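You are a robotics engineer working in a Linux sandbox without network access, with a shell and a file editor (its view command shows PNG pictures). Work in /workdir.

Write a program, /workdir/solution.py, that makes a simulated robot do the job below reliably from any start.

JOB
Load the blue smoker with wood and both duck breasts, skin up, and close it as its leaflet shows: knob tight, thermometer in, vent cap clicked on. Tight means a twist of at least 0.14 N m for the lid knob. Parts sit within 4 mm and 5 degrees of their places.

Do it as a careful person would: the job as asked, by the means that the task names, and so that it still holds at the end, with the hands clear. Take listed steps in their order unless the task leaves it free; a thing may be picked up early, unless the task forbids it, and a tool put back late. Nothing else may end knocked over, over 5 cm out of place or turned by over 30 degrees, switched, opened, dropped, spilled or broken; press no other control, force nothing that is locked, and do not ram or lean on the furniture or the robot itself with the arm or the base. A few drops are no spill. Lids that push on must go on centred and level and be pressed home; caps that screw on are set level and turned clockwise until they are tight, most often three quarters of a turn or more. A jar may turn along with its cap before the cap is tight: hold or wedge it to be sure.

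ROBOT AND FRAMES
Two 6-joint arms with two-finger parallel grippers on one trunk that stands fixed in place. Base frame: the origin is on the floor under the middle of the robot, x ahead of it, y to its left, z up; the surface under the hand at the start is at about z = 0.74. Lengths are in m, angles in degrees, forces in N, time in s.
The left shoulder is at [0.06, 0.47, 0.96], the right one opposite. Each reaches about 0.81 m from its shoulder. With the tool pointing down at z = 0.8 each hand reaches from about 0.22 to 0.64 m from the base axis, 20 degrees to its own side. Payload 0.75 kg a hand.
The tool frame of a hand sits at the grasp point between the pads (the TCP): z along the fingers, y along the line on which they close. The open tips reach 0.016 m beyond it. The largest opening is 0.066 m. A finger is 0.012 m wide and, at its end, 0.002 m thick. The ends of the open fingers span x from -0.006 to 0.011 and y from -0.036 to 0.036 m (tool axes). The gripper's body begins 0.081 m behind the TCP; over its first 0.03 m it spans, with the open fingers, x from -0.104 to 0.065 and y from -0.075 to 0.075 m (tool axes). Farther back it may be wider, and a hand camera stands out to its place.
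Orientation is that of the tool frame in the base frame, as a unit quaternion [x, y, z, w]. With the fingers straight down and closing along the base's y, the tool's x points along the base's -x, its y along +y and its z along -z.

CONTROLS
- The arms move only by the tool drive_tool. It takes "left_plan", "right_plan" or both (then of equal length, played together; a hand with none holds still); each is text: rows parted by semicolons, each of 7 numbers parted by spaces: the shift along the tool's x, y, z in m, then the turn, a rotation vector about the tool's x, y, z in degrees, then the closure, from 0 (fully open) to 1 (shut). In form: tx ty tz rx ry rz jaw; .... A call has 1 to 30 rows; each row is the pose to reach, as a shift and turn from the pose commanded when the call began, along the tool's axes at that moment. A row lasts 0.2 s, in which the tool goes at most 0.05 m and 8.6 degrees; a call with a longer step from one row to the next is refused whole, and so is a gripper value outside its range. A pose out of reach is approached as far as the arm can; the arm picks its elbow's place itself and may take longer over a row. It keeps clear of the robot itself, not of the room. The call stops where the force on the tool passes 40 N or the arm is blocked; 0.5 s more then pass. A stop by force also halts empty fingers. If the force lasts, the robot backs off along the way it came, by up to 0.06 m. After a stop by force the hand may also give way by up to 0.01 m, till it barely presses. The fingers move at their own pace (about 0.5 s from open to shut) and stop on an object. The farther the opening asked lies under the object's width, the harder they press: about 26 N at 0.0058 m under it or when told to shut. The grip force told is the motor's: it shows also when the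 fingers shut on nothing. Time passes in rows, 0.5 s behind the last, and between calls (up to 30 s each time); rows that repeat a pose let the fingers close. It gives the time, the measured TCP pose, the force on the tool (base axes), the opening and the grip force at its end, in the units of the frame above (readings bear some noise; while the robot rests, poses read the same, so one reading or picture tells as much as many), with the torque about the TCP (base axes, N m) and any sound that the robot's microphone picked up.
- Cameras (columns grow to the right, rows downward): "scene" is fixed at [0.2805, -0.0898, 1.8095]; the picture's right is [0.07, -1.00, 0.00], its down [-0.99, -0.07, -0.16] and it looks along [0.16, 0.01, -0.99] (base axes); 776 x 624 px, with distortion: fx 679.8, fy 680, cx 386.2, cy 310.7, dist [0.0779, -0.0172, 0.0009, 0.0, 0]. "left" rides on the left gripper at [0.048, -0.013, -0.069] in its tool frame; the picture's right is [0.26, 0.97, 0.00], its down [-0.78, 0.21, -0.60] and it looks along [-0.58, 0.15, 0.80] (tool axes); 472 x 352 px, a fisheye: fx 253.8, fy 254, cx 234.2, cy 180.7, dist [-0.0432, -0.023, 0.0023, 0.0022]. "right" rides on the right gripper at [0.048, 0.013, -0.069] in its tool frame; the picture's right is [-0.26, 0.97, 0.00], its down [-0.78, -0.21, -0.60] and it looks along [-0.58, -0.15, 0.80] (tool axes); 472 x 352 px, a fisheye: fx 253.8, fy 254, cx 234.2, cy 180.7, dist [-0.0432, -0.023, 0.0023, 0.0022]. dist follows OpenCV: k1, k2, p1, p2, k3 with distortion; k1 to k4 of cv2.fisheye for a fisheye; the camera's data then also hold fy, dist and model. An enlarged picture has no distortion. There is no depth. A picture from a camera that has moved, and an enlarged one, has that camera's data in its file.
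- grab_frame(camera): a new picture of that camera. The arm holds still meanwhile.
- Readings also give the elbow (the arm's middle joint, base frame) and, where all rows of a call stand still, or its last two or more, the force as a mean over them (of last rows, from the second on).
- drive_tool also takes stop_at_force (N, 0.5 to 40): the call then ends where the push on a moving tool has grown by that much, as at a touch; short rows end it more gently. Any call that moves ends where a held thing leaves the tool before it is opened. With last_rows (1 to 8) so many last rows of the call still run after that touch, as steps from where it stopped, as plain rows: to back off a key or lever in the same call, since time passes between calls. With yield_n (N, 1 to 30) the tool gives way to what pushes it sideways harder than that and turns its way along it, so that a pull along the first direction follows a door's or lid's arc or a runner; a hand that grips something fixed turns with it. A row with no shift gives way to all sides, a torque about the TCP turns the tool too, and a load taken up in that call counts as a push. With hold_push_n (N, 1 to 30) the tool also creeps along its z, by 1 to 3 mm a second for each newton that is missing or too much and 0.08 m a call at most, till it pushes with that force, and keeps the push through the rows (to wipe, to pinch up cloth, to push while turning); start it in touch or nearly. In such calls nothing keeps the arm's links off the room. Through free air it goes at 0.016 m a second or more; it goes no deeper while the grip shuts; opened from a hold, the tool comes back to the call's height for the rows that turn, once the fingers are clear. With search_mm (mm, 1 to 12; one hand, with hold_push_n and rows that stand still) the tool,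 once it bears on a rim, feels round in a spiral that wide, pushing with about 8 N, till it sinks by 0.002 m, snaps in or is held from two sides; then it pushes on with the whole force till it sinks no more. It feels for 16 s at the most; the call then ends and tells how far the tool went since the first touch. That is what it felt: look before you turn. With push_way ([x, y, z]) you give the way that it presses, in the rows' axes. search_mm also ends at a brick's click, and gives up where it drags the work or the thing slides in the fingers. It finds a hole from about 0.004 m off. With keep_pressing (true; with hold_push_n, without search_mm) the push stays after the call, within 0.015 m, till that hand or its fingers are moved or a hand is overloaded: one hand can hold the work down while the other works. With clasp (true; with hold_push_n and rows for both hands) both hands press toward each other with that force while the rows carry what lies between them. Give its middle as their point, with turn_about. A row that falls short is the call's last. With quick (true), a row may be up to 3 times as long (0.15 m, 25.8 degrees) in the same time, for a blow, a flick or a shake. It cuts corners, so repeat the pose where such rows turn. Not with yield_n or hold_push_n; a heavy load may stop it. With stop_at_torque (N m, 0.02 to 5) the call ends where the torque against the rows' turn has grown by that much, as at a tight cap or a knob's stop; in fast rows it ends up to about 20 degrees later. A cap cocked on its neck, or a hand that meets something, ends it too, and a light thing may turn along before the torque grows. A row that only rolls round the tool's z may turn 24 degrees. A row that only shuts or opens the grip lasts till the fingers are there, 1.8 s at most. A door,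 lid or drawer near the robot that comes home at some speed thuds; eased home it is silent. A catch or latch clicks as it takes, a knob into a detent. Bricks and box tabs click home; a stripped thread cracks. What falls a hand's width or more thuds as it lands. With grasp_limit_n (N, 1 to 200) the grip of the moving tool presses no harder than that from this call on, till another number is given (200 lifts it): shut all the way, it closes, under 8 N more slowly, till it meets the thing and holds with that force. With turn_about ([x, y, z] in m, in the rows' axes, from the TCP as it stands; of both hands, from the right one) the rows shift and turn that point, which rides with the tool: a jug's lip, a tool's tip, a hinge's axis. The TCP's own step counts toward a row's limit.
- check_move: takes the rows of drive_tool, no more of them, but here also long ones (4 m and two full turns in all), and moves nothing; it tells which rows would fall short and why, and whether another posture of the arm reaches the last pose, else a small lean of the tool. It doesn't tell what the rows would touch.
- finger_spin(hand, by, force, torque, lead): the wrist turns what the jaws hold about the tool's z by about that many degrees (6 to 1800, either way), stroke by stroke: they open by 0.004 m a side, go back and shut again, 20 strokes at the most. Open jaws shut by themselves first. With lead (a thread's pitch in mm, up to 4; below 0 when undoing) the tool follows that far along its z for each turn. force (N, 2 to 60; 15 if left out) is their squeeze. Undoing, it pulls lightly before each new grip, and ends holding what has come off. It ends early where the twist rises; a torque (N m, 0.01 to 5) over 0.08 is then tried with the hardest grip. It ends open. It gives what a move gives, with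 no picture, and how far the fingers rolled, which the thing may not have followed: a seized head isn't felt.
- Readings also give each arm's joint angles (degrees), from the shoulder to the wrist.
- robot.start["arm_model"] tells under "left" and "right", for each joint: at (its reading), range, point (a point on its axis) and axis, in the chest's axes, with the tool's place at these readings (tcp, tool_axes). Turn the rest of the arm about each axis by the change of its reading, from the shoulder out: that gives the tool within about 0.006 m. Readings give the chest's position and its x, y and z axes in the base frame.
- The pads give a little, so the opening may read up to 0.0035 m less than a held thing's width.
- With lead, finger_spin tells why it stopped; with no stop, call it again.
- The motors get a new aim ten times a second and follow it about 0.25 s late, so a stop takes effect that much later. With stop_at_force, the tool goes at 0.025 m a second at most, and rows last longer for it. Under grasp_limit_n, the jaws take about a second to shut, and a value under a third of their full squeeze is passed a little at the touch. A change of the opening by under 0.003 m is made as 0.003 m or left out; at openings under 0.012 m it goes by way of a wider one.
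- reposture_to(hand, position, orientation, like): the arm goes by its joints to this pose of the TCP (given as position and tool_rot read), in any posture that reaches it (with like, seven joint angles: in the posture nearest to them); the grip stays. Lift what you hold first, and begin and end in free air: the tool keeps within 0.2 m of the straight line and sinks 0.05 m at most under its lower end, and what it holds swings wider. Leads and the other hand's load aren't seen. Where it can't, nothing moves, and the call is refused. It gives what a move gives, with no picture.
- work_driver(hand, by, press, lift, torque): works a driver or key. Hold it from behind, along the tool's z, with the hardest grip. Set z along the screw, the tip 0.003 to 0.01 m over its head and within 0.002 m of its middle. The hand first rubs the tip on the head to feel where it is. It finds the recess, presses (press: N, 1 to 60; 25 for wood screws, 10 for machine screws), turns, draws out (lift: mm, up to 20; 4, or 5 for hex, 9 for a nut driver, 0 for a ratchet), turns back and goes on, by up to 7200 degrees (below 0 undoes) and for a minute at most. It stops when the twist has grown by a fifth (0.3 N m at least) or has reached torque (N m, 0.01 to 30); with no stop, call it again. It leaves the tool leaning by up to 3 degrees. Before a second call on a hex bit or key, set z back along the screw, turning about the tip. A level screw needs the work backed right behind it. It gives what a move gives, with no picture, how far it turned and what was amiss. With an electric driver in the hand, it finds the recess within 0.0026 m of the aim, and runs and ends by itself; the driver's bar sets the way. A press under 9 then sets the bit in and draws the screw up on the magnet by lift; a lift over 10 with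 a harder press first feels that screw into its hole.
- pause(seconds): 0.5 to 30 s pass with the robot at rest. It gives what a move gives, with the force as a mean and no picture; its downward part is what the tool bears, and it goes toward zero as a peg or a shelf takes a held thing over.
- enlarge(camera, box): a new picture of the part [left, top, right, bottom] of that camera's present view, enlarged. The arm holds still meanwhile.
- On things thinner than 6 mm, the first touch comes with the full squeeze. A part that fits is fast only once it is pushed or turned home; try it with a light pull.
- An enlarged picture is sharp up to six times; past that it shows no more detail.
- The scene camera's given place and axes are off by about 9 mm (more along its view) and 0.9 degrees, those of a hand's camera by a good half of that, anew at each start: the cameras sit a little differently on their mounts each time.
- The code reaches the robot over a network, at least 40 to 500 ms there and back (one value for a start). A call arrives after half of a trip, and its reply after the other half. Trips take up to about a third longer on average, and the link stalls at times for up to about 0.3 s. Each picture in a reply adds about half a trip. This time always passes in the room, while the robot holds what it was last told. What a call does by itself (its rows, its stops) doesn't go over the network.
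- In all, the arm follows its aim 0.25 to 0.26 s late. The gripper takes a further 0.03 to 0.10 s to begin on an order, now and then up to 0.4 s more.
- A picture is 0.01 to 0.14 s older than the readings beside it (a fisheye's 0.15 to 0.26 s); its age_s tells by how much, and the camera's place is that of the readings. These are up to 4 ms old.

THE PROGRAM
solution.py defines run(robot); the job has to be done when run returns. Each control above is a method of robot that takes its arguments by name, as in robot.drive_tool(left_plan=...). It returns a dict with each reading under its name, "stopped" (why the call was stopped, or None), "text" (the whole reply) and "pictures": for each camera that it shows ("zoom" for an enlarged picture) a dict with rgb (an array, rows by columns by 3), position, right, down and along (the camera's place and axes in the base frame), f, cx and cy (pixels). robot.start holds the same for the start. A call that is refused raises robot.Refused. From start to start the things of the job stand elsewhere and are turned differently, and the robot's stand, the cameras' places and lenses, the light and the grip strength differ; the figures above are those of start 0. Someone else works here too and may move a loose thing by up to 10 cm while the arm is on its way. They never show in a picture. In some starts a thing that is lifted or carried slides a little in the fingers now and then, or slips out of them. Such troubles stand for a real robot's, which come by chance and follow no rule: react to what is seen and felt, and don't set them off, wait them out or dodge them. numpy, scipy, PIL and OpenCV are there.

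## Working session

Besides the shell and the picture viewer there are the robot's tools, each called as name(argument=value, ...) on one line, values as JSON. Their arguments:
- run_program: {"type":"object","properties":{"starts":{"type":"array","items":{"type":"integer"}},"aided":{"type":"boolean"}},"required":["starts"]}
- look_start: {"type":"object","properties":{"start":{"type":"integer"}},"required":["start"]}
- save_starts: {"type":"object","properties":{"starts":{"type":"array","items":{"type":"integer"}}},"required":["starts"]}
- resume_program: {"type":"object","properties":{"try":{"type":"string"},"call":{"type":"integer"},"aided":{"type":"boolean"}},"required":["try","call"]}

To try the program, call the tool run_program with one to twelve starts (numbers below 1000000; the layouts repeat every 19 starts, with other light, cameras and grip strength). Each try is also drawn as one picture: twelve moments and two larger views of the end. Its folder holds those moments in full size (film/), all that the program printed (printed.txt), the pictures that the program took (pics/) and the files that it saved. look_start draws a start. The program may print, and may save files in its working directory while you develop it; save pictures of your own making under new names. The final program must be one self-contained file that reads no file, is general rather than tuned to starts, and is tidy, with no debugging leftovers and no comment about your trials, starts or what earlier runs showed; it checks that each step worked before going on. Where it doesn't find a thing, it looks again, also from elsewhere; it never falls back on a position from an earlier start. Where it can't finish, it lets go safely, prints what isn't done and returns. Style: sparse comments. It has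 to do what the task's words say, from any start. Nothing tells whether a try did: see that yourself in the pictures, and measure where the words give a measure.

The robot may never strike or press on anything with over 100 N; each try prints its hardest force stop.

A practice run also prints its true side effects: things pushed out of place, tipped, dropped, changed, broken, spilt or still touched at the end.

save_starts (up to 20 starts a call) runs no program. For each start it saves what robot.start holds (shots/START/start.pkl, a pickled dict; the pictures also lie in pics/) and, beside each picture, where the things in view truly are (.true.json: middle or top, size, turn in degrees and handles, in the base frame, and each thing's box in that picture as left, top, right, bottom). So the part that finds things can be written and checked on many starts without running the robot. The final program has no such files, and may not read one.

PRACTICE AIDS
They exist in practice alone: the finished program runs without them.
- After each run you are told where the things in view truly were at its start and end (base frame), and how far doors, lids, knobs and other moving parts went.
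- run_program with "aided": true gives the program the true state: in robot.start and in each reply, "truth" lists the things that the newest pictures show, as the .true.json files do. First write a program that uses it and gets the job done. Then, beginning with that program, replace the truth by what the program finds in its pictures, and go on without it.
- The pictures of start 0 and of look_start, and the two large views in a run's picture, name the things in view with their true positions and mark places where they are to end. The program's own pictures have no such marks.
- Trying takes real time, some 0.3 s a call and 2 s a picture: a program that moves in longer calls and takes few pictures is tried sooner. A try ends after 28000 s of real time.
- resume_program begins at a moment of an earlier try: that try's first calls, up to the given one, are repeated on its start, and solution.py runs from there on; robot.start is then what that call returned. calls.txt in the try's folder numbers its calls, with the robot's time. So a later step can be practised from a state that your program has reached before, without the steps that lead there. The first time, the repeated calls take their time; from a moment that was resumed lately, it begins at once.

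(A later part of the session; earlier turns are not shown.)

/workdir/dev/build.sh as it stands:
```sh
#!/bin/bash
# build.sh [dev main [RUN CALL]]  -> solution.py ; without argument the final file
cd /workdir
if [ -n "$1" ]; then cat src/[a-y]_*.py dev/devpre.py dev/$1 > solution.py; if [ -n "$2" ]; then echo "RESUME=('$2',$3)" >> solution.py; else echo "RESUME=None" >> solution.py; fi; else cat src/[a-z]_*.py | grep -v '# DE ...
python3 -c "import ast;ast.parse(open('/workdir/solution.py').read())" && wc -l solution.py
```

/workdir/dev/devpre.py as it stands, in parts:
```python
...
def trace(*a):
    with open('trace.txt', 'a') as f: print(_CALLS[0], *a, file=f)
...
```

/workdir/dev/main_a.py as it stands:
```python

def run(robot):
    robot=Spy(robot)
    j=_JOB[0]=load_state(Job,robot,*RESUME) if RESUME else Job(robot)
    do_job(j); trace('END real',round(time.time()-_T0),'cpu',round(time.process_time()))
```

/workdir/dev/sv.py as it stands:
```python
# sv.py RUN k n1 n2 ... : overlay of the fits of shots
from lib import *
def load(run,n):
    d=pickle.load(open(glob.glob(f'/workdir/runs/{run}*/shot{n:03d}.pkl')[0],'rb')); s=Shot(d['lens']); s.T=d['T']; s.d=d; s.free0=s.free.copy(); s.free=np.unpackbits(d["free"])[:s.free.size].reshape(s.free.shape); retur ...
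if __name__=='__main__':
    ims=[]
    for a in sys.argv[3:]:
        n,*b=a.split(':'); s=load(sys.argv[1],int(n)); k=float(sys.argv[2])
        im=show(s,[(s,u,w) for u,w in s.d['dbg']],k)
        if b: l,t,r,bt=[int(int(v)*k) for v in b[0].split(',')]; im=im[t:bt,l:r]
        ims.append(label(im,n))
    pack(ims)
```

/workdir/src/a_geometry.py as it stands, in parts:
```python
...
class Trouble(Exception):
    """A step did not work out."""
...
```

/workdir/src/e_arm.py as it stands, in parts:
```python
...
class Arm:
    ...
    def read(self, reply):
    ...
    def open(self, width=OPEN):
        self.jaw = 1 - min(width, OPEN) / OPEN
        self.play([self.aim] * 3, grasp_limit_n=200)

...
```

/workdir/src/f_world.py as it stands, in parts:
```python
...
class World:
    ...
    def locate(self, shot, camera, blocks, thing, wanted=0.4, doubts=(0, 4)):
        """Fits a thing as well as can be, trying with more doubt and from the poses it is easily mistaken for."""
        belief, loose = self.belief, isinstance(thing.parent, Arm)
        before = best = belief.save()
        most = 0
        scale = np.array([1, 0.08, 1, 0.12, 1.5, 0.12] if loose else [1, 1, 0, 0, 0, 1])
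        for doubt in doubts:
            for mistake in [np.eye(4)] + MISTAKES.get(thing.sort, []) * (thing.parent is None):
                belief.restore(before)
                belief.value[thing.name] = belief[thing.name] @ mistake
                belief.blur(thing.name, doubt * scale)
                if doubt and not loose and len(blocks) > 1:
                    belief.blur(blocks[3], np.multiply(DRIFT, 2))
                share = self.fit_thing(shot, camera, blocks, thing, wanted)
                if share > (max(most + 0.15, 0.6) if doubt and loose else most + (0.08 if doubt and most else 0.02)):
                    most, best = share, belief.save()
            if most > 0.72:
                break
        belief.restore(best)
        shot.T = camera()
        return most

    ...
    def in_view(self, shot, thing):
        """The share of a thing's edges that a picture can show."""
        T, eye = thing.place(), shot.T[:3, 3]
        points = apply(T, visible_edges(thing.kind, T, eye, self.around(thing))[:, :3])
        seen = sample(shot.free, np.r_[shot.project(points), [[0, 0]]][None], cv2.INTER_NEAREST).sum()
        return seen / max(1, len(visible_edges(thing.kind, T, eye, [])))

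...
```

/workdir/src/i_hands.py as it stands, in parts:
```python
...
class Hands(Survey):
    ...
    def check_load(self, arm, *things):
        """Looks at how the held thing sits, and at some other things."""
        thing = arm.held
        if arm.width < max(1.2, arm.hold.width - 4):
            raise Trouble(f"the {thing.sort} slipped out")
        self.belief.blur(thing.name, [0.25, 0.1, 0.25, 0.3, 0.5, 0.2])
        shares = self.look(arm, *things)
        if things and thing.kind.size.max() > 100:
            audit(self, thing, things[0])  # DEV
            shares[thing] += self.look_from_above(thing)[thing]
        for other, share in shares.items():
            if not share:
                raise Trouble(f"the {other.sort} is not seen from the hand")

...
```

```bash
cd /workdir && awk '$1>=231 && $1<=275' runs/028_start0/trace.txt | grep -E "AUDIT|look|fit block 2|shut|grasp_limit|!!!|grasp miss" | cut -c1-190; cd dev && python3 sv.py 028_start0 1.3 78 79 80 81 82 83
```

```text
231   AUDIT block 1 vs pan err [ 0.7  0.7 -0.1] yaw -0.3 tilt est 0.1 true 0 true rel [-1.  56.   3.5] yaw -180.0
233 play right 3 dev [ 0.   0.2  0.7  0.1  0.1 -0.3] F [-9.5 -3.4  1.5] w 42.5 {'grasp_limit_n': 200} 
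234 look right #76 at [ 445.3 -310.7  915.4] q [ 21.4  15.7  97.5   2.5  66.1 107.4]
236 look right #77 at [ 445.8 -310.4  815.2] q [ 21.6  25.4 104.    2.   49.6 107.2]
236   fit block 2 ok 0.93 71 [-0.   0.2 -1.  -0.1  0.1 -0.1] sd [0.6 0.8 1.5 0.7 0.6 0.9]
236   fit block 2 BAD 0.2 17 [ 0.  -0.5  0.4  0.1 -0.  -0. ] sd [0.6 0.8 1.5 0.7 0.6 0.9]
238 look right #78 at [ 443.3 -311.7  781.8] q [ 21.4  29.7 104.7   2.4  45.5 107.4]
238   fit block 2 ok 0.91 69 [-0.1 -0.5 -1.2 -0.1  0.1 -0.3] sd [0.7 0.8 1.2 0.7 0.7 0.9]
238   fit block 2 BAD 0.28 21 [-0.2  1.5  0.2 -0.4 -0.   0.1] sd [0.7 0.8 1.2 0.7 0.7 0.9]
244 look right #79 at [ 444.2 -311.3  758.6] q [ 21.5  32.8 104.9   2.2  41.7 107.7]
244   fit block 2 ok 0.79 62 [-0.1 -0.3 -0.8 -0.1  0.  -0.1] sd [0.5 0.7 1.  0.7 0.7 0.8]
244   fit block 2 BAD 0.08 6 [ 0.   0.   0.1 -0.  -0.  -0. ] sd [0.5 0.7 1.  0.7 0.7 0.8]
244   AUDIT block 2 vs world err [-0.8  1.4  0.4] yaw -0.5 tilt est 0.0 true 0 
244   grasp miss [-0.3  0.2 -0.9  0.  -0.  -0.1]
245 play right 5 dev [ 0.   0.4  0.1 -0.1  0.2 -0. ] F [-4.1 -1.9  4.6] w 25.4 {'grasp_limit_n': 200} 
247 look right #80 at [ 443.9 -311.9  779.3] q [ 21.4  30.1 104.6   2.3  45.2 107.5]
247   fit block 2 ok 0.89 41 [ 0.1 -1.  -0.2 -0.2  0.5 -0.5] sd [0.7 1.3 1.5 2.1 1.7 1.6]
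251 look right #81 at [ 301.  -130.2  835.1] q [ 53.9  23.9 101.9   2.   54.3 -26.3]
251   fit block 2 ok 0.64 27 [-0.1 -0.4  0.8  0.2 -0.2 -0.1] sd [0.5 0.8 1.2 1.2 1.2 1.1]
251   fit block 2 ok 0.89 36 [-0.2 -0.8  4.7 19.5 -1.7 -0.2] sd [0.7 4.1 4.2 6.1 1.4 1.2]
251   AUDIT block 2 vs pan err [-1.7 -2.9  5.5] yaw -0.4 tilt est 19.0 true 1 true rel [ 1.   2.  75.5] yaw 0.0
253 look right #82 at [ 300.6 -124.4  827.5] q [ 58.3  35.2  85.8  -6.6  75.7 -19.4]
253   fit block 2 ok 0.83 35 [-0.1  0.   0.1  0.4 -0.3  0.1] sd [0.5 0.5 1.5 1.3 1.2 1. ]
253   AUDIT block 2 vs pan err [-1.7 -0.3  7.4] yaw -0.6 tilt est 0.9 true 19 true rel [-2.   2.  69.5] yaw 1.0
258 look right #83 at [ 302.1 -125.2  762. ] q [ 58.1  43.2  85.9  -7.1  68.6 -17.9]
258   fit block 2 ok 0.71 33 [-0.2 -0.3  1.3 -0.1 -0.1 -0. ] sd [0.4 0.5 1.3 1.1 1.1 0.9]
258   fit block 2 ok 0.7 33 [-0.  -0.5  2.1  0.1 -0.1 -0.3] sd [0.6 4.  4.2 6.1 1.3 1. ]
258 !!! the pan is not seen from the hand
259 play right 5 dev [-0.2 -0.6  0.2 -0.1 -0.2 -0. ] F [-4.2 -7.7 10.6] w 25.7 {'grasp_limit_n': 200} 
261 look right #84 at [ 301.6 -125.1  783.5] q [ 58.1  40.7  85.9  -6.8  71.3 -18.7]
261   fit block 2 ok 0.77 32 [-0.2 -0.3  0.5  0.2 -0.  -0.4] sd [0.4 0.5 1.2 1.1 1.1 0.9]
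266 look right #85 at [ 442.7 -318.6  764.9] q [ 11.2  32.  108.2  32.   42.5  74.8]
266   fit block 2 BAD 0.4 16 [-0.1  0.1 -0.4 -0.2 -0.  -0.2] sd [0.4 0.5 1.1 1.1 1.1 0.9]
266   fit block 2 BAD 0.47 16 [ 0.3 -1.8 -2.8  0.1  0.1 -0.4] sd [0.8 4.  4.2 6.  1.5 1. ]
269 play right 3 dev [-0.3 -0.6  0.1 -0.   0.3  0.2] F [-4.5 -4.7 18.9] w 34.7 {'grasp_limit_n': 200} 
273   fit block 2 ok 0.87 66 [-1.5 -1.  -1.4 -0.   0.2  0.1] sd [ 4.1  4.3 10.2  0.6  0.6  9.8]
273   fit block 2 ok 0.55 42 [-3.7  0.8 -0.8 -0.  -0.2 -0.1] sd [ 4.1  4.3 10.2  0.6  0.6  9.8]
274   AUDIT block 1 vs pan err [ 0.6  0.7 -0. ] yaw -0.1 tilt est 0.2 true 0 true rel [-1.  56.   3.5] yaw -180.0
```

View /workdir/dev/v.png

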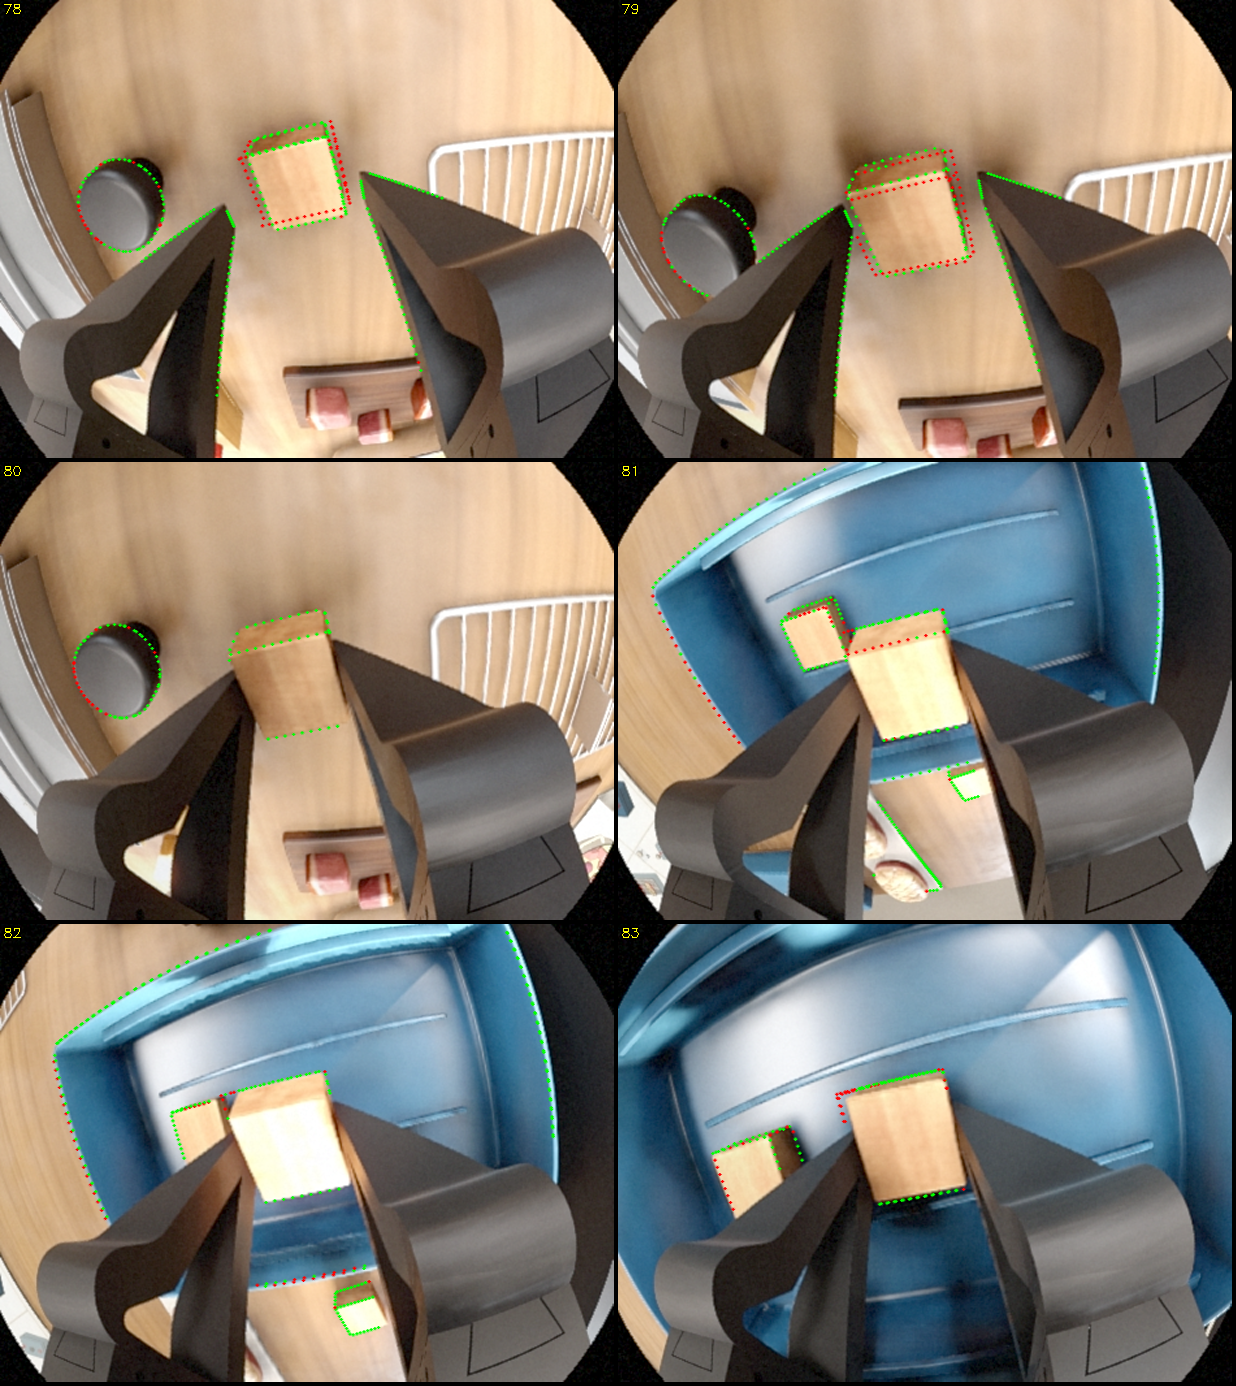

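```bash
cd /workdir && python3 - <<'EOF'
p='src/f_world.py'; s=open(p).read()
s=s.replace('''            if most > 0.72:
                break
''','''            if most > (0.5 if loose else 0.72):
                break
''')
open(p,'w').write(s)
p='src/i_hands.py'; s=open(p).read()
s=s.replace('''            if not share:
                raise Trouble(f"the {other.sort} is not seen from the hand")''','''            if not share and (other is thing or self.in_view(self.shot, other) > 0.3):
                raise Trouble(f"the {other.sort} is not seen from the hand")''')
open(p,'w').write(s)
EOF
cat > dev/rep.sh <<'EOF'
#!/bin/bash
# rep.sh RUNDIRPREFIX : short report
for d in /workdir/runs/$1*; do echo "== $d"; grep -E "GRASP|REST|INSPECT|!!!|END|STROKE|twist|stopped" $d/trace.txt | sed -E 's/([0-9]\.[0-9])[0-9]+/\1/g; s/ +/ /g' | cut -c1-${2:-110}; done
EOF
chmod +x dev/rep.sh; grep -E "AUDIT" runs/028_start1/trace.txt | awk '{ if ($0 ~ /true (1[0-9]|[3-9]) /) print }' | head -8 | cut -c1-150; grep -E "GRASP|!!!" runs/028_start1/trace.txt | head -12 | cut -c1-100;  dev/build.sh main_a.py
```

```text
519   AUDIT block 2 vs pan err [-0.4 -1.1  7.4] yaw -0.2 tilt est 0.7 true 13 true rel [-2.  -0.  70.5] yaw 0.0
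532   AUDIT block 2 vs world err [-0.3 -0.1  1. ] yaw -0.7 tilt est 12.4 true 13 
15 GRASP stand right (0, 0, 0, 8) [399.5 -82.5 740. ]
46 GRASP block 3 right (177, 15, 0, 4.5) [469.8 -50.9 739.9]
74 GRASP guard right (90, 35, -3, 10) [603.1 -84.5 740.2]
106 GRASP pan left (90, 45, -6, 8) [589.5  64.1 739.8]
130 GRASP pan right (90, 35, 0, 8) [583.4 -34.9 740. ]
155 GRASP pan right (0, -15, 0, 7) [581.4 -51.1 740. ]
181 GRASP block 1 right (87, 0, 0, 8) [ 368.4 -259.   740. ]
207 !!! the pan is not seen from the hand
225 GRASP block 1 right (87, -5, 0, 8) [ 368.8 -257.8  739.9]
261 !!! the pan is not seen from the hand
280 GRASP pan right (0, -5, 0, 7) [325.1 -54.3 740. ]
305 GRASP block 1 right (87, 5, 0, 8) [ 368.5 -258.5  739.9]
1844 solution.py
```

run_program(starts=[2,4], aided=true)

```text
start 2: the program ran to its end; ended at 1350 s after 881 calls; force stops 0; side effects: none; picture: runs/029_start2/film.png
truly, at the start (base frame, m): smoker pan middle [0.603, 0.077, 0.771], turned -92.0 degrees; cherry wood block middle [0.347, -0.001, 0.748], turned 99.0 degrees; cherry wood block middle [0.378, -0.324, 0.748], turned -120.0 degrees; cherry wood block middle [0.277, -0.161, 0.748], turned 34.0 degrees; drip guard middle [0.57, -0.08, 0.758], turned -86.0 degrees; wire smoker grid middle [0.528, -0.241, 0.755], turned -82.0 degrees; cured duck breast middle [0.432, 0.269, 0.761], turned -92.0 degrees; cured duck breast middle [0.431, 0.125, 0.761], turned -88.0 degrees; smoker lid middle [0.6, 0.255, 0.766], turned 90.0 degrees; lid thermometer middle [0.406, -0.068, 0.772], turned -60.0 degrees; lid knob middle [0.298, -0.283, 0.754], turned 64.0 degrees; vent cap middle [0.427, -0.103, 0.788], turned 120.0 degrees; thermometer stand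 middle [0.416, -0.084, 0.76], turned -60.0 degrees; narrow meat board middle [0.432, 0.197, 0.744], turned -90.0 degrees; smoked duck chunk middle [0.449, -0.374, 0.762], turned 99.0 degrees; smoked duck chunk middle [0.523, -0.374, 0.762], turned 90.0 degrees
truly, at the end (base frame, m): smoker pan middle [0.301, -0.032, 0.771], turned -89.0 degrees; smoker lid middle [0.301, -0.031, 0.821], turned -90.0 degrees; lid thermometer middle [0.383, -0.03, 0.835], turned -90.0 degrees; lid knob middle [0.301, -0.031, 0.849], turned -25.0 degrees; vent cap middle [0.231, -0.032, 0.844], turned 139.0 degrees; thermometer stand middle [0.364, -0.181, 0.76], turned -90.0 degrees
The guard is 2.6 mm and 0.6 degrees off its place.
Setback: the fingers closed to 54 mm on the duck.
Setback: the fingers closed to 62 mm on the duck.
Setback: the fingers closed to 62 mm on the duck.
Setback: the fingers closed to 32 mm on the knob.
The smoker is loaded and closed.

start 4: the program ran to its end; ended at 1656 s after 934 calls; force stops 0; side effects: none; picture: runs/029_start4/film.png
truly, at the start (base frame, m): smoker pan middle [0.61, 0.064, 0.771], turned -88.0 degrees; cherry wood block middle [0.331, -0.005, 0.748], turned -20.0 degrees; cherry wood block middle [0.519, -0.069, 0.748], turned -132.0 degrees; cherry wood block middle [0.594, -0.058, 0.748], turned 55.0 degrees; drip guard middle [0.305, -0.191, 0.758], turned -16.0 degrees; wire smoker grid middle [0.571, -0.202, 0.755], turned -94.0 degrees; cured duck breast middle [0.425, 0.245, 0.761], turned -89.0 degrees; cured duck breast middle [0.433, 0.102, 0.761], turned -85.0 degrees; smoker lid middle [0.597, 0.242, 0.766], turned -92.0 degrees; lid thermometer middle [0.431, -0.053, 0.772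], turned -85.0 degrees; lid knob middle [0.424, -0.285, 0.754], turned 83.0 degrees; vent cap middle [0.434, -0.093, 0.788], turned 95.0 degrees; thermometer stand middle [0.432, -0.071, 0.76], turned -85.0 degrees; narrow meat board middle [0.429, 0.174, 0.744], turned -87.0 degrees; smoked duck chunk middle [0.449, -0.374, 0.762], turned 99.0 degrees; smoked duck chunk middle [0.523, -0.374, 0.762], turned 90.0 degrees
truly, at the end (base frame, m): smoker pan middle [0.286, -0.051, 0.771], turned -88.0 degrees; smoker lid middle [0.286, -0.051, 0.821], turned -88.0 degrees; lid thermometer middle [0.369, -0.048, 0.835], turned -88.0 degrees; lid knob middle [0.286, -0.051, 0.849], turned 48.0 degrees; vent cap middle [0.216, -0.053, 0.844], turned 136.0 degrees
Setback: the pan is not seen from the hand.
Setback: the block stands otherwise than planned.
The guard is 2.3 mm and 0.1 degrees off its place.
The smoker is loaded and closed.
```

```bash
cd /workdir; dev/rep.sh 029_start2
```

```text
== /workdir/runs/029_start2
15 GRASP stand right (0, 0, 0, 8) [417.7 -88.7 740. ]
43 GRASP block 1 right (267, 0, 0, 8) [349.2 -3.5 740. ]
75 GRASP guard right (90, 40, 0, 10) [572.7 -84.8 740. ]
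106 GRASP pan left (90, 45, -6, 8) [607.5 71.8 739.8]
129 GRASP pan right (90, 40, 0, 8) [588.9 -20.9 740. ]
149 GRASP pan right (180, 25, 3, 7) [586.7 -33.3 740. ]
173 GRASP pan right (0, -10, 0, 7) [329.5 -31.4 740. ]
194 GRASP block 2 right (87, 0, 0, 8) [ 278. -164.5 739.9]
227 REST block 0.3
236 INSPECT block 2 0.8 [ 0.5 57.3 3.3] 1.4 0.4
236 GRASP block 3 right (87, 0, 0, 8) [ 378.4 -327.7 739.9]
267 REST block -0.7
276 INSPECT block 2 0.8 [ 0.6 57.3 3.5] 1.4 0.7
276 INSPECT block 3 0.6 [0.8 1.5 3.3] 1.7 0.5
276 GRASP block 1 right (267, 0, 0, 8) [ 231.7 -213.1 739.9]
299 REST block 0.5
308 INSPECT block 1 0.5 [ 0.2 -56. 3.3] 0.2 0.5
308 INSPECT block 2 0.8 [ 0.6 57.4 3.5] 1.5 0.8
308 INSPECT block 3 0.7 [0.7 1.7 3.3] 1.9 0.4
308 GRASP guard left (90, -5, 0, 10) [305.9 174.4 739.8]
351 REST guard 0.8
361 INSPECT guard 0.9 [ 2.5 -0.7 3.3] 2.6 0.6
361 GRASP guard right (90, 0, 0, 10) [301.5 -36.7 744. ]
404 REST guard 4.1
415 REST guard 1.7
425 INSPECT guard 0.9 [-1.2 1.5 3.5] 1.9 0.1
425 GRASP grid right (0, 0, 0, 10) [ 528.8 -245.2 740.3]
457 REST grid 1.0
467 INSPECT grid 0.5 [ 0.1 0.9 46.5] 0.9 0.1
467 GRASP duck 1 left (0, 10, 0, 8) [436.7 265.8 748. ]
481 !!! the fingers closed to 54 mm on the duck
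488 INSPECT grid 0.5 [ 0.1 0.8 46.4] 0.8 0.1
488 GRASP duck 1 left (180, -10, 0, 8) [435.8 265.8 748. ]
502 !!! the fingers closed to 62 mm on the duck
509 INSPECT grid 0.5 [ 0.1 0.8 46.4] 0.8 0.1
509 GRASP duck 2 left (0, 15, 0, 8) [437.5 119.4 748. ]
542 REST duck -0.7
554 INSPECT duck 2 0.6 [ 0.3 46.8 49.5] 0.4 0.8
554 GRASP duck 1 left (0, 0, 3, 8) [436.6 265.7 747.8]
569 !!! the fingers closed to 62 mm on the duck
574 INSPECT duck 2 0.6 [ 0.3 46.7 49.5] 0.3 0.7
574 GRASP duck 1 left (0, 0, 0, 8) [439.9 262.8 747.8]
613 REST duck -1.2
625 INSPECT duck 1 0.6 [ 1.5 -47. 49.5] 1.5 0.5
625 INSPECT duck 2 0.6 [ 0.2 46.7 49.5] 0.2 0.6
625 GRASP lid left (120, -15, 0, 10) [601.6 254.5 740. ]
664 REST lid -0.4
673 GRASP knob right (0, 0, 0, 8) [ 297.1 -283.3 739.9]
710 REST knob -0.9
718 INSPECT knob 0.9 [-0. 0. 43.9] 0.0 0.0
718 GRASP knob right (15, 0, 0, 8) [300.2 -32.3 837.3]
748 !!! the fingers closed to 32 mm on the knob
753 INSPECT knob 0.9 [ 0. -0. 41.7] 0.0 0.0
753 GRASP knob right (30, 0, 0, 8) [299.5 -31.6 837.5]
770 play right 29 dev [ 0.1 0.7 0.3 0. -0.6 -190. ] F [ 2.9 5.6 -0.4] w 34.2 {'stop_at_torque': 0.1} stopped i
770 STROKE stop -59.5 -0.2
771 twist -59.5 -0.0
772 twist -58.9 0.2
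773 twist -57.4 0.2
774 twist -55.9 0.2
779 INSPECT knob 0.9 [ 0. 0. 40.] 0.1 0.0
779 GRASP cap right (0, 0, 0, 8) [ 363.7 -203.8 779.5]
806 REST cap -2.3
814 INSPECT cap 1.0 [ -0. -70.1 41.5] 0.0 0.0
814 GRASP cap right (0, 0, 0, 17) [228.6 -33.6 837.5]
832 INSPECT cap 1.0 [ -0. -69.8 40. ] 0.3 0.0
832 GRASP thermometer right (15, 0, 0, 8) [ 364.7 -164.5 745.9]
872 REST thermometer 0.2
881 INSPECT thermometer 0.8 [-0.3 82.8 14. ] 0.6 0.0
881 END real 1800 cpu 93
```

View /workdir/runs/029_start2/film.png

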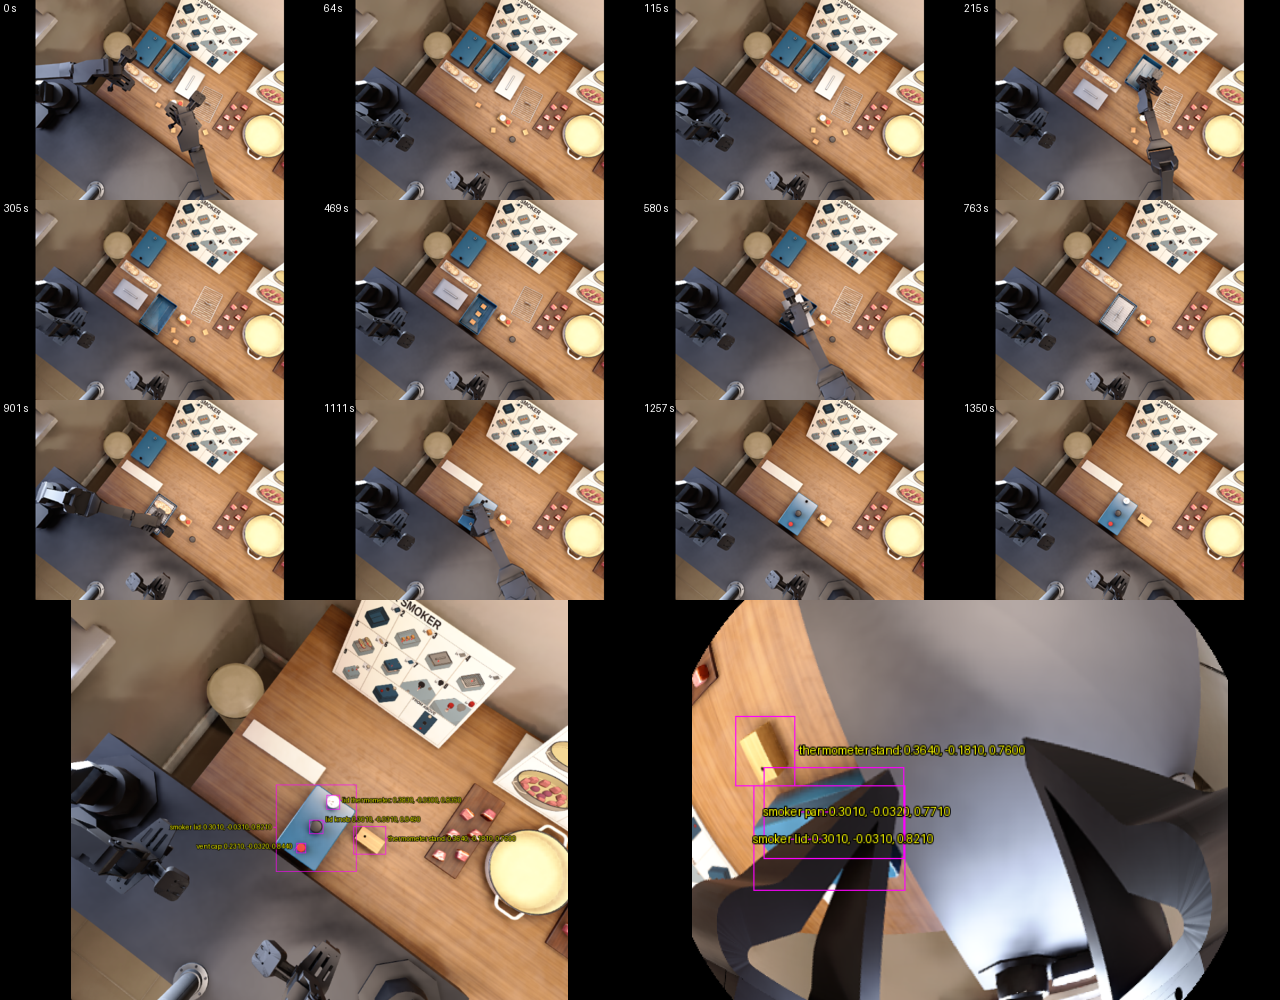

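```bash
cd /workdir && grep -E "grasp_limit_n': (5|3)\}" runs/029_*/trace.txt | cut -c1-200; awk '$1>=730 && $1<=778' runs/029_start2/trace.txt | grep -E "play" | sed -E 's/ +/ /g' | cut -c1-230 | tail -32
```

```text
runs/029_start2/trace.txt:481 play left 5 dev [ 0.1 -0.9  0.  -0.6  0.5  0.4] F [-5.5  2.1 19.8] w 54.3 {'grasp_limit_n': 5} 
runs/029_start2/trace.txt:502 play left 5 dev [-0.1 -0.7 -0.3  0.3 -0.1 -0.1] F [-5.8  2.6 15.3] w 61.5 {'grasp_limit_n': 5} 
runs/029_start2/trace.txt:524 play left 5 dev [-0.2 -0.5  0.1 -0.5 -0.1  0.1] F [ 0.8 -2.  12.9] w 48.3 {'grasp_limit_n': 5} 
runs/029_start2/trace.txt:569 play left 5 dev [-0.   0.   0.   0.1 -0.2  0.2] F [ 3.3 -2.9  7.9] w 62.1 {'grasp_limit_n': 5} 
runs/029_start2/trace.txt:589 play left 5 dev [ 0.  -0.8 -0.2  0.1 -0.5  0.2] F [ 4.2 -1.5 13.4] w 48.9 {'grasp_limit_n': 5} 
runs/029_start2/trace.txt:793 play right 5 dev [ 0.   2.   0.1 -0.   0.1  0.2] F [2.9 1.9 0.6] w 22.2 {'grasp_limit_n': 3} 
runs/029_start4/trace.txt:621 play left 5 dev [0.1 0.5 0.2 0.2 0.2 0.1] F [-7.9  3.4  3.4] w 48.3 {'grasp_limit_n': 5} 
runs/029_start4/trace.txt:670 play left 5 dev [0.1 0.4 0.1 0.1 0.2 0.1] F [ 1.  -0.4  5.3] w 49.0 {'grasp_limit_n': 5} 
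runs/029_start4/trace.txt:838 play right 5 dev [-0.1  2.3  0.1 -0.1  0.1 -0. ] F [ 7.   4.9 -1.7] w 22.4 {'grasp_limit_n': 3} 
737 play right 29 dev [-0. 1.8 0.5 0. 0.1 -0.6] F [-2.5 -3.1 0.1] w 33.9 {'stop_at_torque': 0.1} 
738 play right 3 dev [-0. 1.8 0.5 0. 0.1 -0.1] F [ 1.3 1.3 -4. ] w 51.9 {'grasp_limit_n': 200} 
739 play right 15 dev [-0. 1.8 0.4 0. -0.2 0.7] F [ 6.9 10.9 -0.4] w 51.9 {} 
740 play right 5 dev [-0.1 1.7 0.4 0.1 0. 0.1] F [-2.6 -4.3 0. ] w 33.0 {'grasp_limit_n': 200} 
741 play right 29 dev [ 0. 1.6 0.6 0. -0. -0.7] F [-0.8 -0.8 0. ] w 32.7 {'stop_at_torque': 0.1} 
742 play right 3 dev [ 0. 1.6 0.5 0.1 -0. -0.3] F [ 2.4 2.9 -1.6] w 51.6 {'grasp_limit_n': 200} 
743 play right 14 dev [ 0. 1.6 0.5 0. -0. 0.6] F [-0.7 -0.3 -2.6] w 51.6 {} 
744 play right 5 dev [-0. 1.5 0.5 0. -0.2 0.1] F [5.5 9.7 0.1] w 32.4 {'grasp_limit_n': 200} 
745 play right 29 dev [ 0.1 1.5 0.4 -0.2 0.2 -0.4] F [0.4 2.1 0. ] w 32.1 {'stop_at_torque': 0.1} 
746 play right 3 dev [ 0. 1.5 0.4 -0.1 -0.2 -0.1] F [ 3. 4.9 -0.6] w 52.2 {'grasp_limit_n': 200} 
747 play right 15 dev [ 0. 1.5 0.3 0. -0. 0.5] F [-0.1 0.7 -2.5] w 52.2 {} 
748 play right 5 dev [-0.1 1.5 0.3 0.2 0.1 -0.1] F [-3.7 -5.7 0.4] w 31.8 {'grasp_limit_n': 200} 
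749 play right 3 dev [-0.1 1.5 0.3 -0.1 0.1 -0. ] F [-0.5 -1.5 -2. ] w 42.9 {'grasp_limit_n': 200} 
750 play right 6 dev [-0.1 2.5 0.8 -0.2 -0.4 0.2] F [-1.4 -2.2 -7.6] w 42.9 {} 
755 play right 3 dev [ 0.1 0.5 0.7 -0.1 0.1 0.1] F [-10.1 -14.8 -3.4] w 51.9 {'grasp_limit_n': 200} 
757 play right 5 dev [ 0.1 0.4 -0.1 -0. 0.3 0.3] F [1.7 4.7 5.7] w 51.9 {} 
759 play right 5 dev [ 0.1 0.3 -0.1 -0. 0.4 0.2] F [0.2 0.7 4.1] w 51.9 {} 
761 play right 6 dev [-0.2 0.2 0.2 0.2 -0.2 -0.5] F [2.5 3.4 5.9] w 51.9 {} 
762 play right 5 dev [-0.2 0.3 0.2 0.3 -0.1 -0.5] F [1. 1.2 5. ] w 51.9 {} 
764 play right 14 dev [-0.1 0.5 0.4 0.1 -0.1 0.6] F [-3.4 -4.6 1.4] w 51.9 {} 
765 play right 5 dev [ 0. 0.5 0.4 -0.1 -0.2 0.1] F [1.1 0.7 3.4] w 34.2 {'grasp_limit_n': 200} 
766 play right 29 dev [-0.1 0.7 0.2 -0.2 -0.3 -0.7] F [3.2 4.5 2.7] w 34.2 {'stop_at_torque': 0.1} 
767 play right 3 dev [-0.1 0.7 0.3 -0. -0.2 -0.4] F [1.7 3.4 2.1] w 52.2 {'grasp_limit_n': 200} 
768 play right 15 dev [-0.1 0.7 0.4 -0. -0.2 0.7] F [-4.5 -7.8 -0.5] w 52.2 {} 
769 play right 5 dev [-0.1 0.7 0.4 0. -0.2 0.1] F [-0.7 -0.9 2.7] w 34.2 {'grasp_limit_n': 200} 
770 play right 29 dev [ 0.1 0.7 0.3 0. -0.6 -190. ] F [ 2.9 5.6 -0.4] w 34.2 {'stop_at_torque': 0.1} stopped in row 10 (right hand): the torque grew by the amount asked; the commanded pose is now the measured one
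771 play right 1 dev [-0. 1.8 0.3 0. 0.1 -1.4] F [-5.2 -9.9 -4.4] w 34.2 {} 
772 play right 1 dev [-0. 1.8 0.3 -0. 0.1 -2.4] F [-2.6 -5.6 -2.1] w 34.2 {} 
773 play right 1 dev [-0. 1.8 0.3 -0. 0.1 -2.4] F [-2.3 -4.3 -2.6] w 34.2 {} 
774 play right 1 dev [ 0. 1.8 0.3 -0.1 0.1 -2.4] F [-1.8 -5. -0.8] w 34.2 {} 
775 play right 3 dev [ 0. 1.8 0.2 -0.1 0.2 -1.4] F [-3. -7.2 -0.4] w 52.2 {'grasp_limit_n': 200} 
776 play right 9 dev [-0. 3.4 0.6 0. 0.1 -1.3] F [-0.6 -2.7 -7.8] w 52.2 {} 
```

```bash
cd /workdir && dev/rep.sh 029_start4 | grep -v "INSPECT block"; 
```

```text
== /workdir/runs/029_start4
30 GRASP stand right (0, 0, 0, 8) [432.7 -74.6 740. ]
60 GRASP block 1 left (-3, 5, 0, 8) [333.6 -6.3 740.1]
90 GRASP block 2 right (177, 15, 0, 8) [521.3 -71. 739.8]
119 GRASP block 3 right (177, 30, 0, 8) [596.5 -60.3 740. ]
151 GRASP guard right (90, 0, 0, 10) [ 306.5 -192. 739.8]
180 GRASP pan left (90, 45, -6, 8) [613.3 62.6 739.5]
201 GRASP pan right (90, 40, 3, 8) [599.3 -19. 740. ]
226 GRASP pan right (0, -15, 0, 7) [589.8 -51.6 740. ]
248 GRASP pan right (0, -5, 0, 7) [325.3 -52.3 740. ]
273 GRASP block 2 right (87, 0, 0, 8) [ 398.6 -439.1 740. ]
298 !!! the pan is not seen from the hand
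320 GRASP pan right (90, 0, 0, 8) [291.2 2.1 740.1]
342 GRASP block 2 right (267, 0, 0, 8) [ 399.4 -438.6 740. ]
376 REST block 0.3
385 GRASP block 1 right (-3, 0, 0, 8) [ 568. -433.5 740. ]
390 !!! the block stands otherwise than planned
396 GRASP block 3 right (177, 0, 0, 8) [ 427.8 -499.8 740. ]
423 REST block 0.7
432 GRASP block 1 left (87, -5, 0, 8) [329. 101. 739.9]
462 REST block -0.0
471 GRASP guard right (90, 0, 0, 10) [ 305.9 -257.7 740.2]
505 REST guard -0.1
515 INSPECT guard 0.8 [-2.2 0.7 3.4] 2.3 0.1
515 GRASP guard right (90, 0, 0, 10) [287. -48.5 743.5]
547 REST guard 0.0
557 INSPECT guard 0.8 [ 0. -0.3 3.4] 0.3 0.0
557 GRASP grid right (0, -15, 0, 10) [ 573.6 -202.6 740.7]
594 REST grid 0.7
604 INSPECT grid 0.5 [ 0.6 0.1 46.3] 0.6 0.2
604 GRASP duck 2 left (0, 15, 0, 8) [425.1 245.4 748. ]
649 REST duck -0.4
659 INSPECT duck 2 0.6 [-0. 44.8 49.5] 1.8 0.0
659 GRASP duck 1 left (0, 5, 0, 8) [433.9 101.3 748. ]
686 REST duck -1.7
696 INSPECT duck 1 0.4 [ -0.4 -46.5 49.5] 0.4 0.1
696 INSPECT duck 2 0.6 [-0.1 44.7 49.5] 1.9 0.0
696 GRASP lid left (60, 10, 0, 10) [597.8 244.1 740.2]
730 REST lid -0.5
739 GRASP knob right (0, 0, 0, 8) [ 425.2 -284.3 740.1]
773 REST knob -1.4
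781 INSPECT knob 0.9 [ 0.2 -0.1 43.9] 0.3 0.0
781 GRASP knob right (15, 0, 0, 8) [285.6 -50.1 837.2]
814 play right 29 dev [ 0. 1. 0.2 0.2 -0. -247.8] F [-3. -4.2 -0.6] w 34.2 {'stop_at_torque': 0.1} stopped in 
814 STROKE stop -117.8 -0.2
815 twist -117.8 0.1
816 twist -117.2 0.2
817 twist -115.6 0.2
818 twist -114.3 0.3
824 INSPECT knob 0.9 [ 0.3 -0. 40. ] 0.3 0.0
824 GRASP cap right (0, 0, 0, 8) [ 427.6 -219. 779.9]
853 REST cap -0.1
862 INSPECT cap 1.0 [ 0.1 -69.4 41.5] 0.7 0.0
862 GRASP cap right (0, 0, 0, 17) [215.4 -53.3 836.9]
884 INSPECT cap 1.0 [ 0.1 -69.7 40. ] 0.4 0.0
884 GRASP thermometer right (15, 0, 0, 8) [ 427.1 -179. 746. ]
926 REST thermometer 0.6
934 INSPECT thermometer 0.9 [ 0. 82.6 14. ] 0.7 0.0
934 END real 2077 cpu 114
```

```bash
cd /workdir && grep -E "twist|STROKE" runs/029_*/trace.txt | cut -c1-100; awk '$1>=795 && $1<=819' runs/029_start4/trace.txt | grep -E "play" | sed -E 's/ +/ /g' | cut -c1-110 | tail -22; awk '$1>=299 && $1<=396' runs/029_start4/trace.txt | grep -E "FIND|SURVEY|block 1|look right" | cut -c1-150 | head -70; ls runs/029_start4 | grep -v -E "shot|state"
```

```text
runs/029_start2/trace.txt:770 STROKE stop -59.511752513325526 -0.21267486991227447
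runs/029_start2/trace.txt:771   twist -59.5 -0.08
runs/029_start2/trace.txt:772   twist -58.9 0.21
runs/029_start2/trace.txt:773   twist -57.4 0.24
runs/029_start2/trace.txt:774   twist -55.9 0.27
runs/029_start4/trace.txt:814 STROKE stop -117.82595545877524 -0.21748590570133744
runs/029_start4/trace.txt:815   twist -117.8 0.1
runs/029_start4/trace.txt:816   twist -117.2 0.22
runs/029_start4/trace.txt:817   twist -115.6 0.24
runs/029_start4/trace.txt:818   twist -114.3 0.3
798 play right 29 dev [ 0. 0.8 0.1 -0.3 -0.4 -0.4] F [3.8 7.6 3.2] w 33.8 {'stop_at_torque': 0.1} 
799 play right 3 dev [ 0. 0.8 0.1 -0.4 -0.3 -0.3] F [-2.2 -4.5 -0.9] w 52.1 {'grasp_limit_n': 200} 
800 play right 14 dev [-0. 0.8 0.2 -0. 0.1 0.3] F [-0.3 0.8 2.4] w 52.1 {} 
801 play right 5 dev [ 0. 0.8 0.4 -0.1 -0.2 -0. ] F [3.2 8. 3.8] w 33.4 {'grasp_limit_n': 200} 
802 play right 29 dev [-0.1 0.9 0.2 -0.2 -0.3 -0.8] F [-0.7 -1.1 0.5] w 33.4 {'stop_at_torque': 0.1} 
803 play right 3 dev [-0.1 0.9 0.2 0. -0.1 -0.4] F [-1.9 -3. -1.1] w 52.4 {'grasp_limit_n': 200} 
804 play right 14 dev [-0.1 0.9 0.2 -0. 0. 0.3] F [-3. -3.1 0.5] w 52.4 {} 
805 play right 5 dev [ 0. 0.9 0.2 0. -0. -0.1] F [0. 1.6 0.8] w 33.8 {'grasp_limit_n': 200} 
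806 play right 29 dev [-0.1 1. 0.2 -0.1 -0.3 -0.7] F [ 0.8 2.1 -0.4] w 33.8 {'stop_at_torque': 0.1} 
807 play right 3 dev [-0.1 1. 0.2 0.1 -0.1 -0.3] F [-0.1 0. -0.6] w 52.1 {'grasp_limit_n': 200} 
808 play right 15 dev [-0.1 0.9 0.3 0. 0. 0.6] F [-2.5 -5.9 0.1] w 52.1 {} 
809 play right 5 dev [-0. 1. 0.3 0. 0.1 -0.2] F [-2.5 -4.4 0. ] w 33.4 {'grasp_limit_n': 200} 
810 play right 29 dev [-0.1 1. 0. -0.1 -0.2 -0.5] F [-0.7 -2.1 -0.4] w 33.4 {'stop_at_torque': 0.1} 
811 play right 3 dev [-0.1 1. 0.1 -0.1 -0.2 -0. ] F [5.8 8. 1.7] w 52.4 {'grasp_limit_n': 200} 
812 play right 15 dev [-0.1 1.1 0.2 0. 0. 0.6] F [-0.9 -2.3 -1.3] w 52.4 {} 
813 play right 5 dev [0. 1. 0.2 0. 0.1 0.1] F [-1.7 -4.9 -0.5] w 34.2 {'grasp_limit_n': 200} 
814 play right 29 dev [ 0. 1. 0.2 0.2 -0. -247.8] F [-3. -4.2 -0.6] w 34.2 {'stop_at_torque': 0.1} stopped in 
815 play right 1 dev [-0. 1.8 0.3 -0. 0. -1.5] F [-2.3 -4.7 -0.1] w 34.2 {} 
816 play right 1 dev [-0. 1.8 0.2 0. 0.1 -2.4] F [-1. -4.9 0.7] w 34.2 {} 
817 play right 1 dev [ 0. 1.8 0.2 -0. 0.1 -2.3] F [-0.7 -3.6 0.4] w 34.2 {} 
818 play right 1 dev [-0. 1.8 0.2 0. 0.1 -2.4] F [ 0.3 -0.7 0.8] w 34.2 {} 
819 play right 3 dev [-0. 1.9 0.2 0. 0.1 -1.6] F [-1.1 -1.8 -0.7] w 52.4 {'grasp_limit_n': 200} 
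301 look right #91 at [344.7 -38.7 863.5] q [55.5 37.4 72.3  2.9 68.8 57.2]
301   fit block 1 BAD 0.34 25 [0.2 0.2 0.2 0.  0.  0.1] sd [1.1 1.4 2.2 0.7 0.7 1. ]
305 look right #92 at [ 401.2 -442.3  780.1] q [  4.1  20.8 122.3   1.6  37.   49.3]
313 look right #93 at [ 399.6 -440.8  806.6] q [  4.5  16.3 122.4   1.1  41.   50.9]
316 SURVEY #94
317   fit block 1 BAD 0.34 27 [-0.  -0.  -0.2  0.  -0.   0. ] sd [0.5 1.2 9.4 0.7 0.7 1. ]
318   fit block 1 BAD 0.35 22 [ 0.2  0.3  0.4 -0.1  0.   0. ] sd [0.5 1.2 9.4 0.7 0.7 1. ]
318 FIND pan [(0.76, array([290.,   4.])), (0.24, array([304., -82.])), (0.21, array([194., 344.])), (0.21, array([ 244., -144.]))]
319 FIND block 1 [(0.43, array([ 570., -434.])), (0.43, array([330., 104.])), (0.42, array([ 530., -378.])), (0.42, array([ 454., -380.]))]
320   fit block 1 ok 0.56 43 [-2.5 -0.4  0.1  0.1 -0.1 -2.2] sd [4.4 5.4 9.4 0.6 0.6 9.8]
320   fit block 1 ok 0.49 39 [-5.1 -0.8  2.1  0.   0.1  9.3] sd [4.4 5.4 9.4 0.6 0.6 9.8]
323 look right #99 at [309.7 -61.3 914.7] q [58.3 27.4 79.1  0.9 73.5 44.7]
325 look right #100 at [309.9 -62.4 860.3] q [58.3 30.7 84.5  0.7 64.6 44.3]
327 look right #101 at [309.7 -62.4 828. ] q [58.3 33.9 85.7  0.7 60.7 44.8]
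332 look right #102 at [309.  -61.8 805.8] q [58.3 36.3 86.1  0.7 58.1 44.1]
339 look right #103 at [ 289.9 -118.7  855.8] q [ 56.4  21.9 100.4   1.1  58.2  54.2]
342 SURVEY #104
342   fit block 1 BAD 0.67 49 [-0.   0.  -0.1 -0.  -0.   0.1] sd [2.3 3.9 9.4 0.6 0.6 1.1]
345 look right #105 at [ 397.3 -436.   915. ] q [   5.6    2.8  115.5    0.9   61.7 -130.1]
347 look right #106 at [ 399.  -436.5  814.8] q [   5.8   14.8  122.4    0.3   42.1 -129.5]
347   fit block 1 BAD 0.42 8 [ 0.1  0.1  0.2 -0.  -0.   0. ] sd [1.7 1.2 1.8 0.7 0.7 1.1]
349 look right #107 at [ 397.6 -436.7  781.2] q [   5.6   19.9  123.4    0.9   36.5 -129.9]
355 look right #108 at [ 396.1 -437.1  756.9] q [   5.5   23.8  123.7    1.    32.4 -129.9]
358 look right #109 at [ 394.3 -437.9  776. ] q [   5.5   20.7  123.5    0.8   36.6 -129.8]
362 look right #110 at [341.5 -50.3 826.1] q [  56.1   39.6   75.7    0.6   65.9 -123.6]
364 look right #111 at [342.  -48.6 834.2] q [  56.1   38.3   76.2    0.9   65.8 -124. ]
369 look right #112 at [339.3 -49.6 767.1] q [  56.2   44.6   78.7    1.    57.  -124.3]
373 look right #113 at [338.4 -48.7 764.4] q [  56.5   44.9   78.7    0.6   56.6 -124. ]
377 look right #114 at [337.8 -49.7 759. ] q [  56.5   45.4   78.8    0.4   56.3 -123.9]
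381 look right #115 at [338.  -49.6 808.7] q [  56.5   40.4   77.8    0.5   62.5 -124.5]
384 SURVEY #116
384   fit block 1 BAD 0.7 51 [ 0.1 -0.1 -0.4  0.   0.   0.1] sd [2.3 3.9 9.4 0.6 0.6 1.1]
385 GRASP block 1 right (-3, 0, 0, 8) [ 568.  -433.5  740. ]
388 look right #118 at [ 568.3 -435.9  915.2] q [  3.6  33.3  69.    0.8  77.7 108.1]
388   fit block 1 BAD 0.28 21 [-0.   0.7  0.1 -0.  -0.   0. ] sd [1.2 1.2 2.6 0.7 0.7 1.1]
390 look right #119 at [ 568.  -436.   815.2] q [  3.6  40.4  76.4   0.9  63.3 108.5]
390   fit block 1 BAD 0.39 30 [-0.6 -0.8  0.   0.  -0.   0. ] sd [1.2 1.2 1.7 0.7 0.7 1.2]
390   fit block 1 ok 0.42 28 [-0.2  0.7  0.3 -0.  -0.   0. ] sd [1.2 1.2 1.7 0.7 0.7 1.2]
390   fit block 1 ok 0.44 33 [-5.7  0.9 -0.  -0.1  0.2  2.8] sd [4.7 4.7 2.7 0.8 0.8 4.2]
390   fit block 1 ok 0.51 39 [-7.6  3.4  0.   0.   0.1  3.9] sd [4.7 4.7 2.7 0.8 0.8 4.2]
393 SURVEY #120
393   fit block 1 BAD 0.45 33 [ 1.2 -0.1  0.3  0.   0.   0. ] sd [3.  4.3 9.4 0.6 0.6 1.5]
394   fit block 1 BAD 0.5 39 [ 3.9 -0.2 -0.7 -0.1  0.   0.7] sd [3.  4.3 9.4 0.6 0.6 1.5]
394 FIND block 1 [(0.64, array([330., 104.])), (0.44, array([ 568., -432.])), (0.43, array([ 532., -378.])), (0.42, array([ 456., -378.]))]
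395   fit block 1 ok 0.9 67 [-1.2 -2.4 -3.  -0.1  0.2 -0.7] sd [3.8 4.  9.4 0.6 0.6 9.8]
395   fit block 1 ok 0.59 42 [ 1.2 -1.8  0.5 -0.1  0.2 -1.1] sd [3.8 4.  9.4 0.6 0.6 9.8]
calls.txt
film
film.png
moves.pkl
pics
printed.txt
solution.py
trace.txt
```

```bash
cd /workdir/dev && python3 sv.py 029_start4 0.9 90 94 95 96 97 98 119 121 122; head -c 600 ../runs/029_start4/calls.txt; sed -n '815,820p' ../runs/029_start4/calls.txt | cut -c1-300
```

```text
1 2.0 s reposture_to
2 3.9 s reposture_to
3 4.2 s grab_frame
4 6.2 s enlarge
5 8.2 s enlarge
6 9.2 s enlarge
7 11.6 s enlarge
8 16.1 s enlarge
9 18.6 s enlarge
10 19.9 s enlarge
11 21.2 s enlarge
12 21.8 s enlarge
13 22.4 s enlarge
14 23.0 s enlarge
15 23.8 s enlarge
16 24.8 s enlarge
17 26.0 s enlarge
18 27.1 s enlarge
19 29.8 s reposture_to
20 31.4 s drive_tool
21 31.7 s grab_frame
22 36.5 s reposture_to
23 38.5 s reposture_to
24 40.0 s drive_tool
25 40.5 s grab_frame
26 44.6 s reposture_to
27 46.6 s reposture_to
28 48.0 s drive_tool
29 48.4 s grab_frame
30 52.4 s reposture_to
31 57.3 s repo815 1456.2 s drive_tool
816 1457.2 s drive_tool
817 1458.3 s drive_tool
818 1459.4 s drive_tool
819 1461.0 s drive_tool
820 1463.7 s drive_tool
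```

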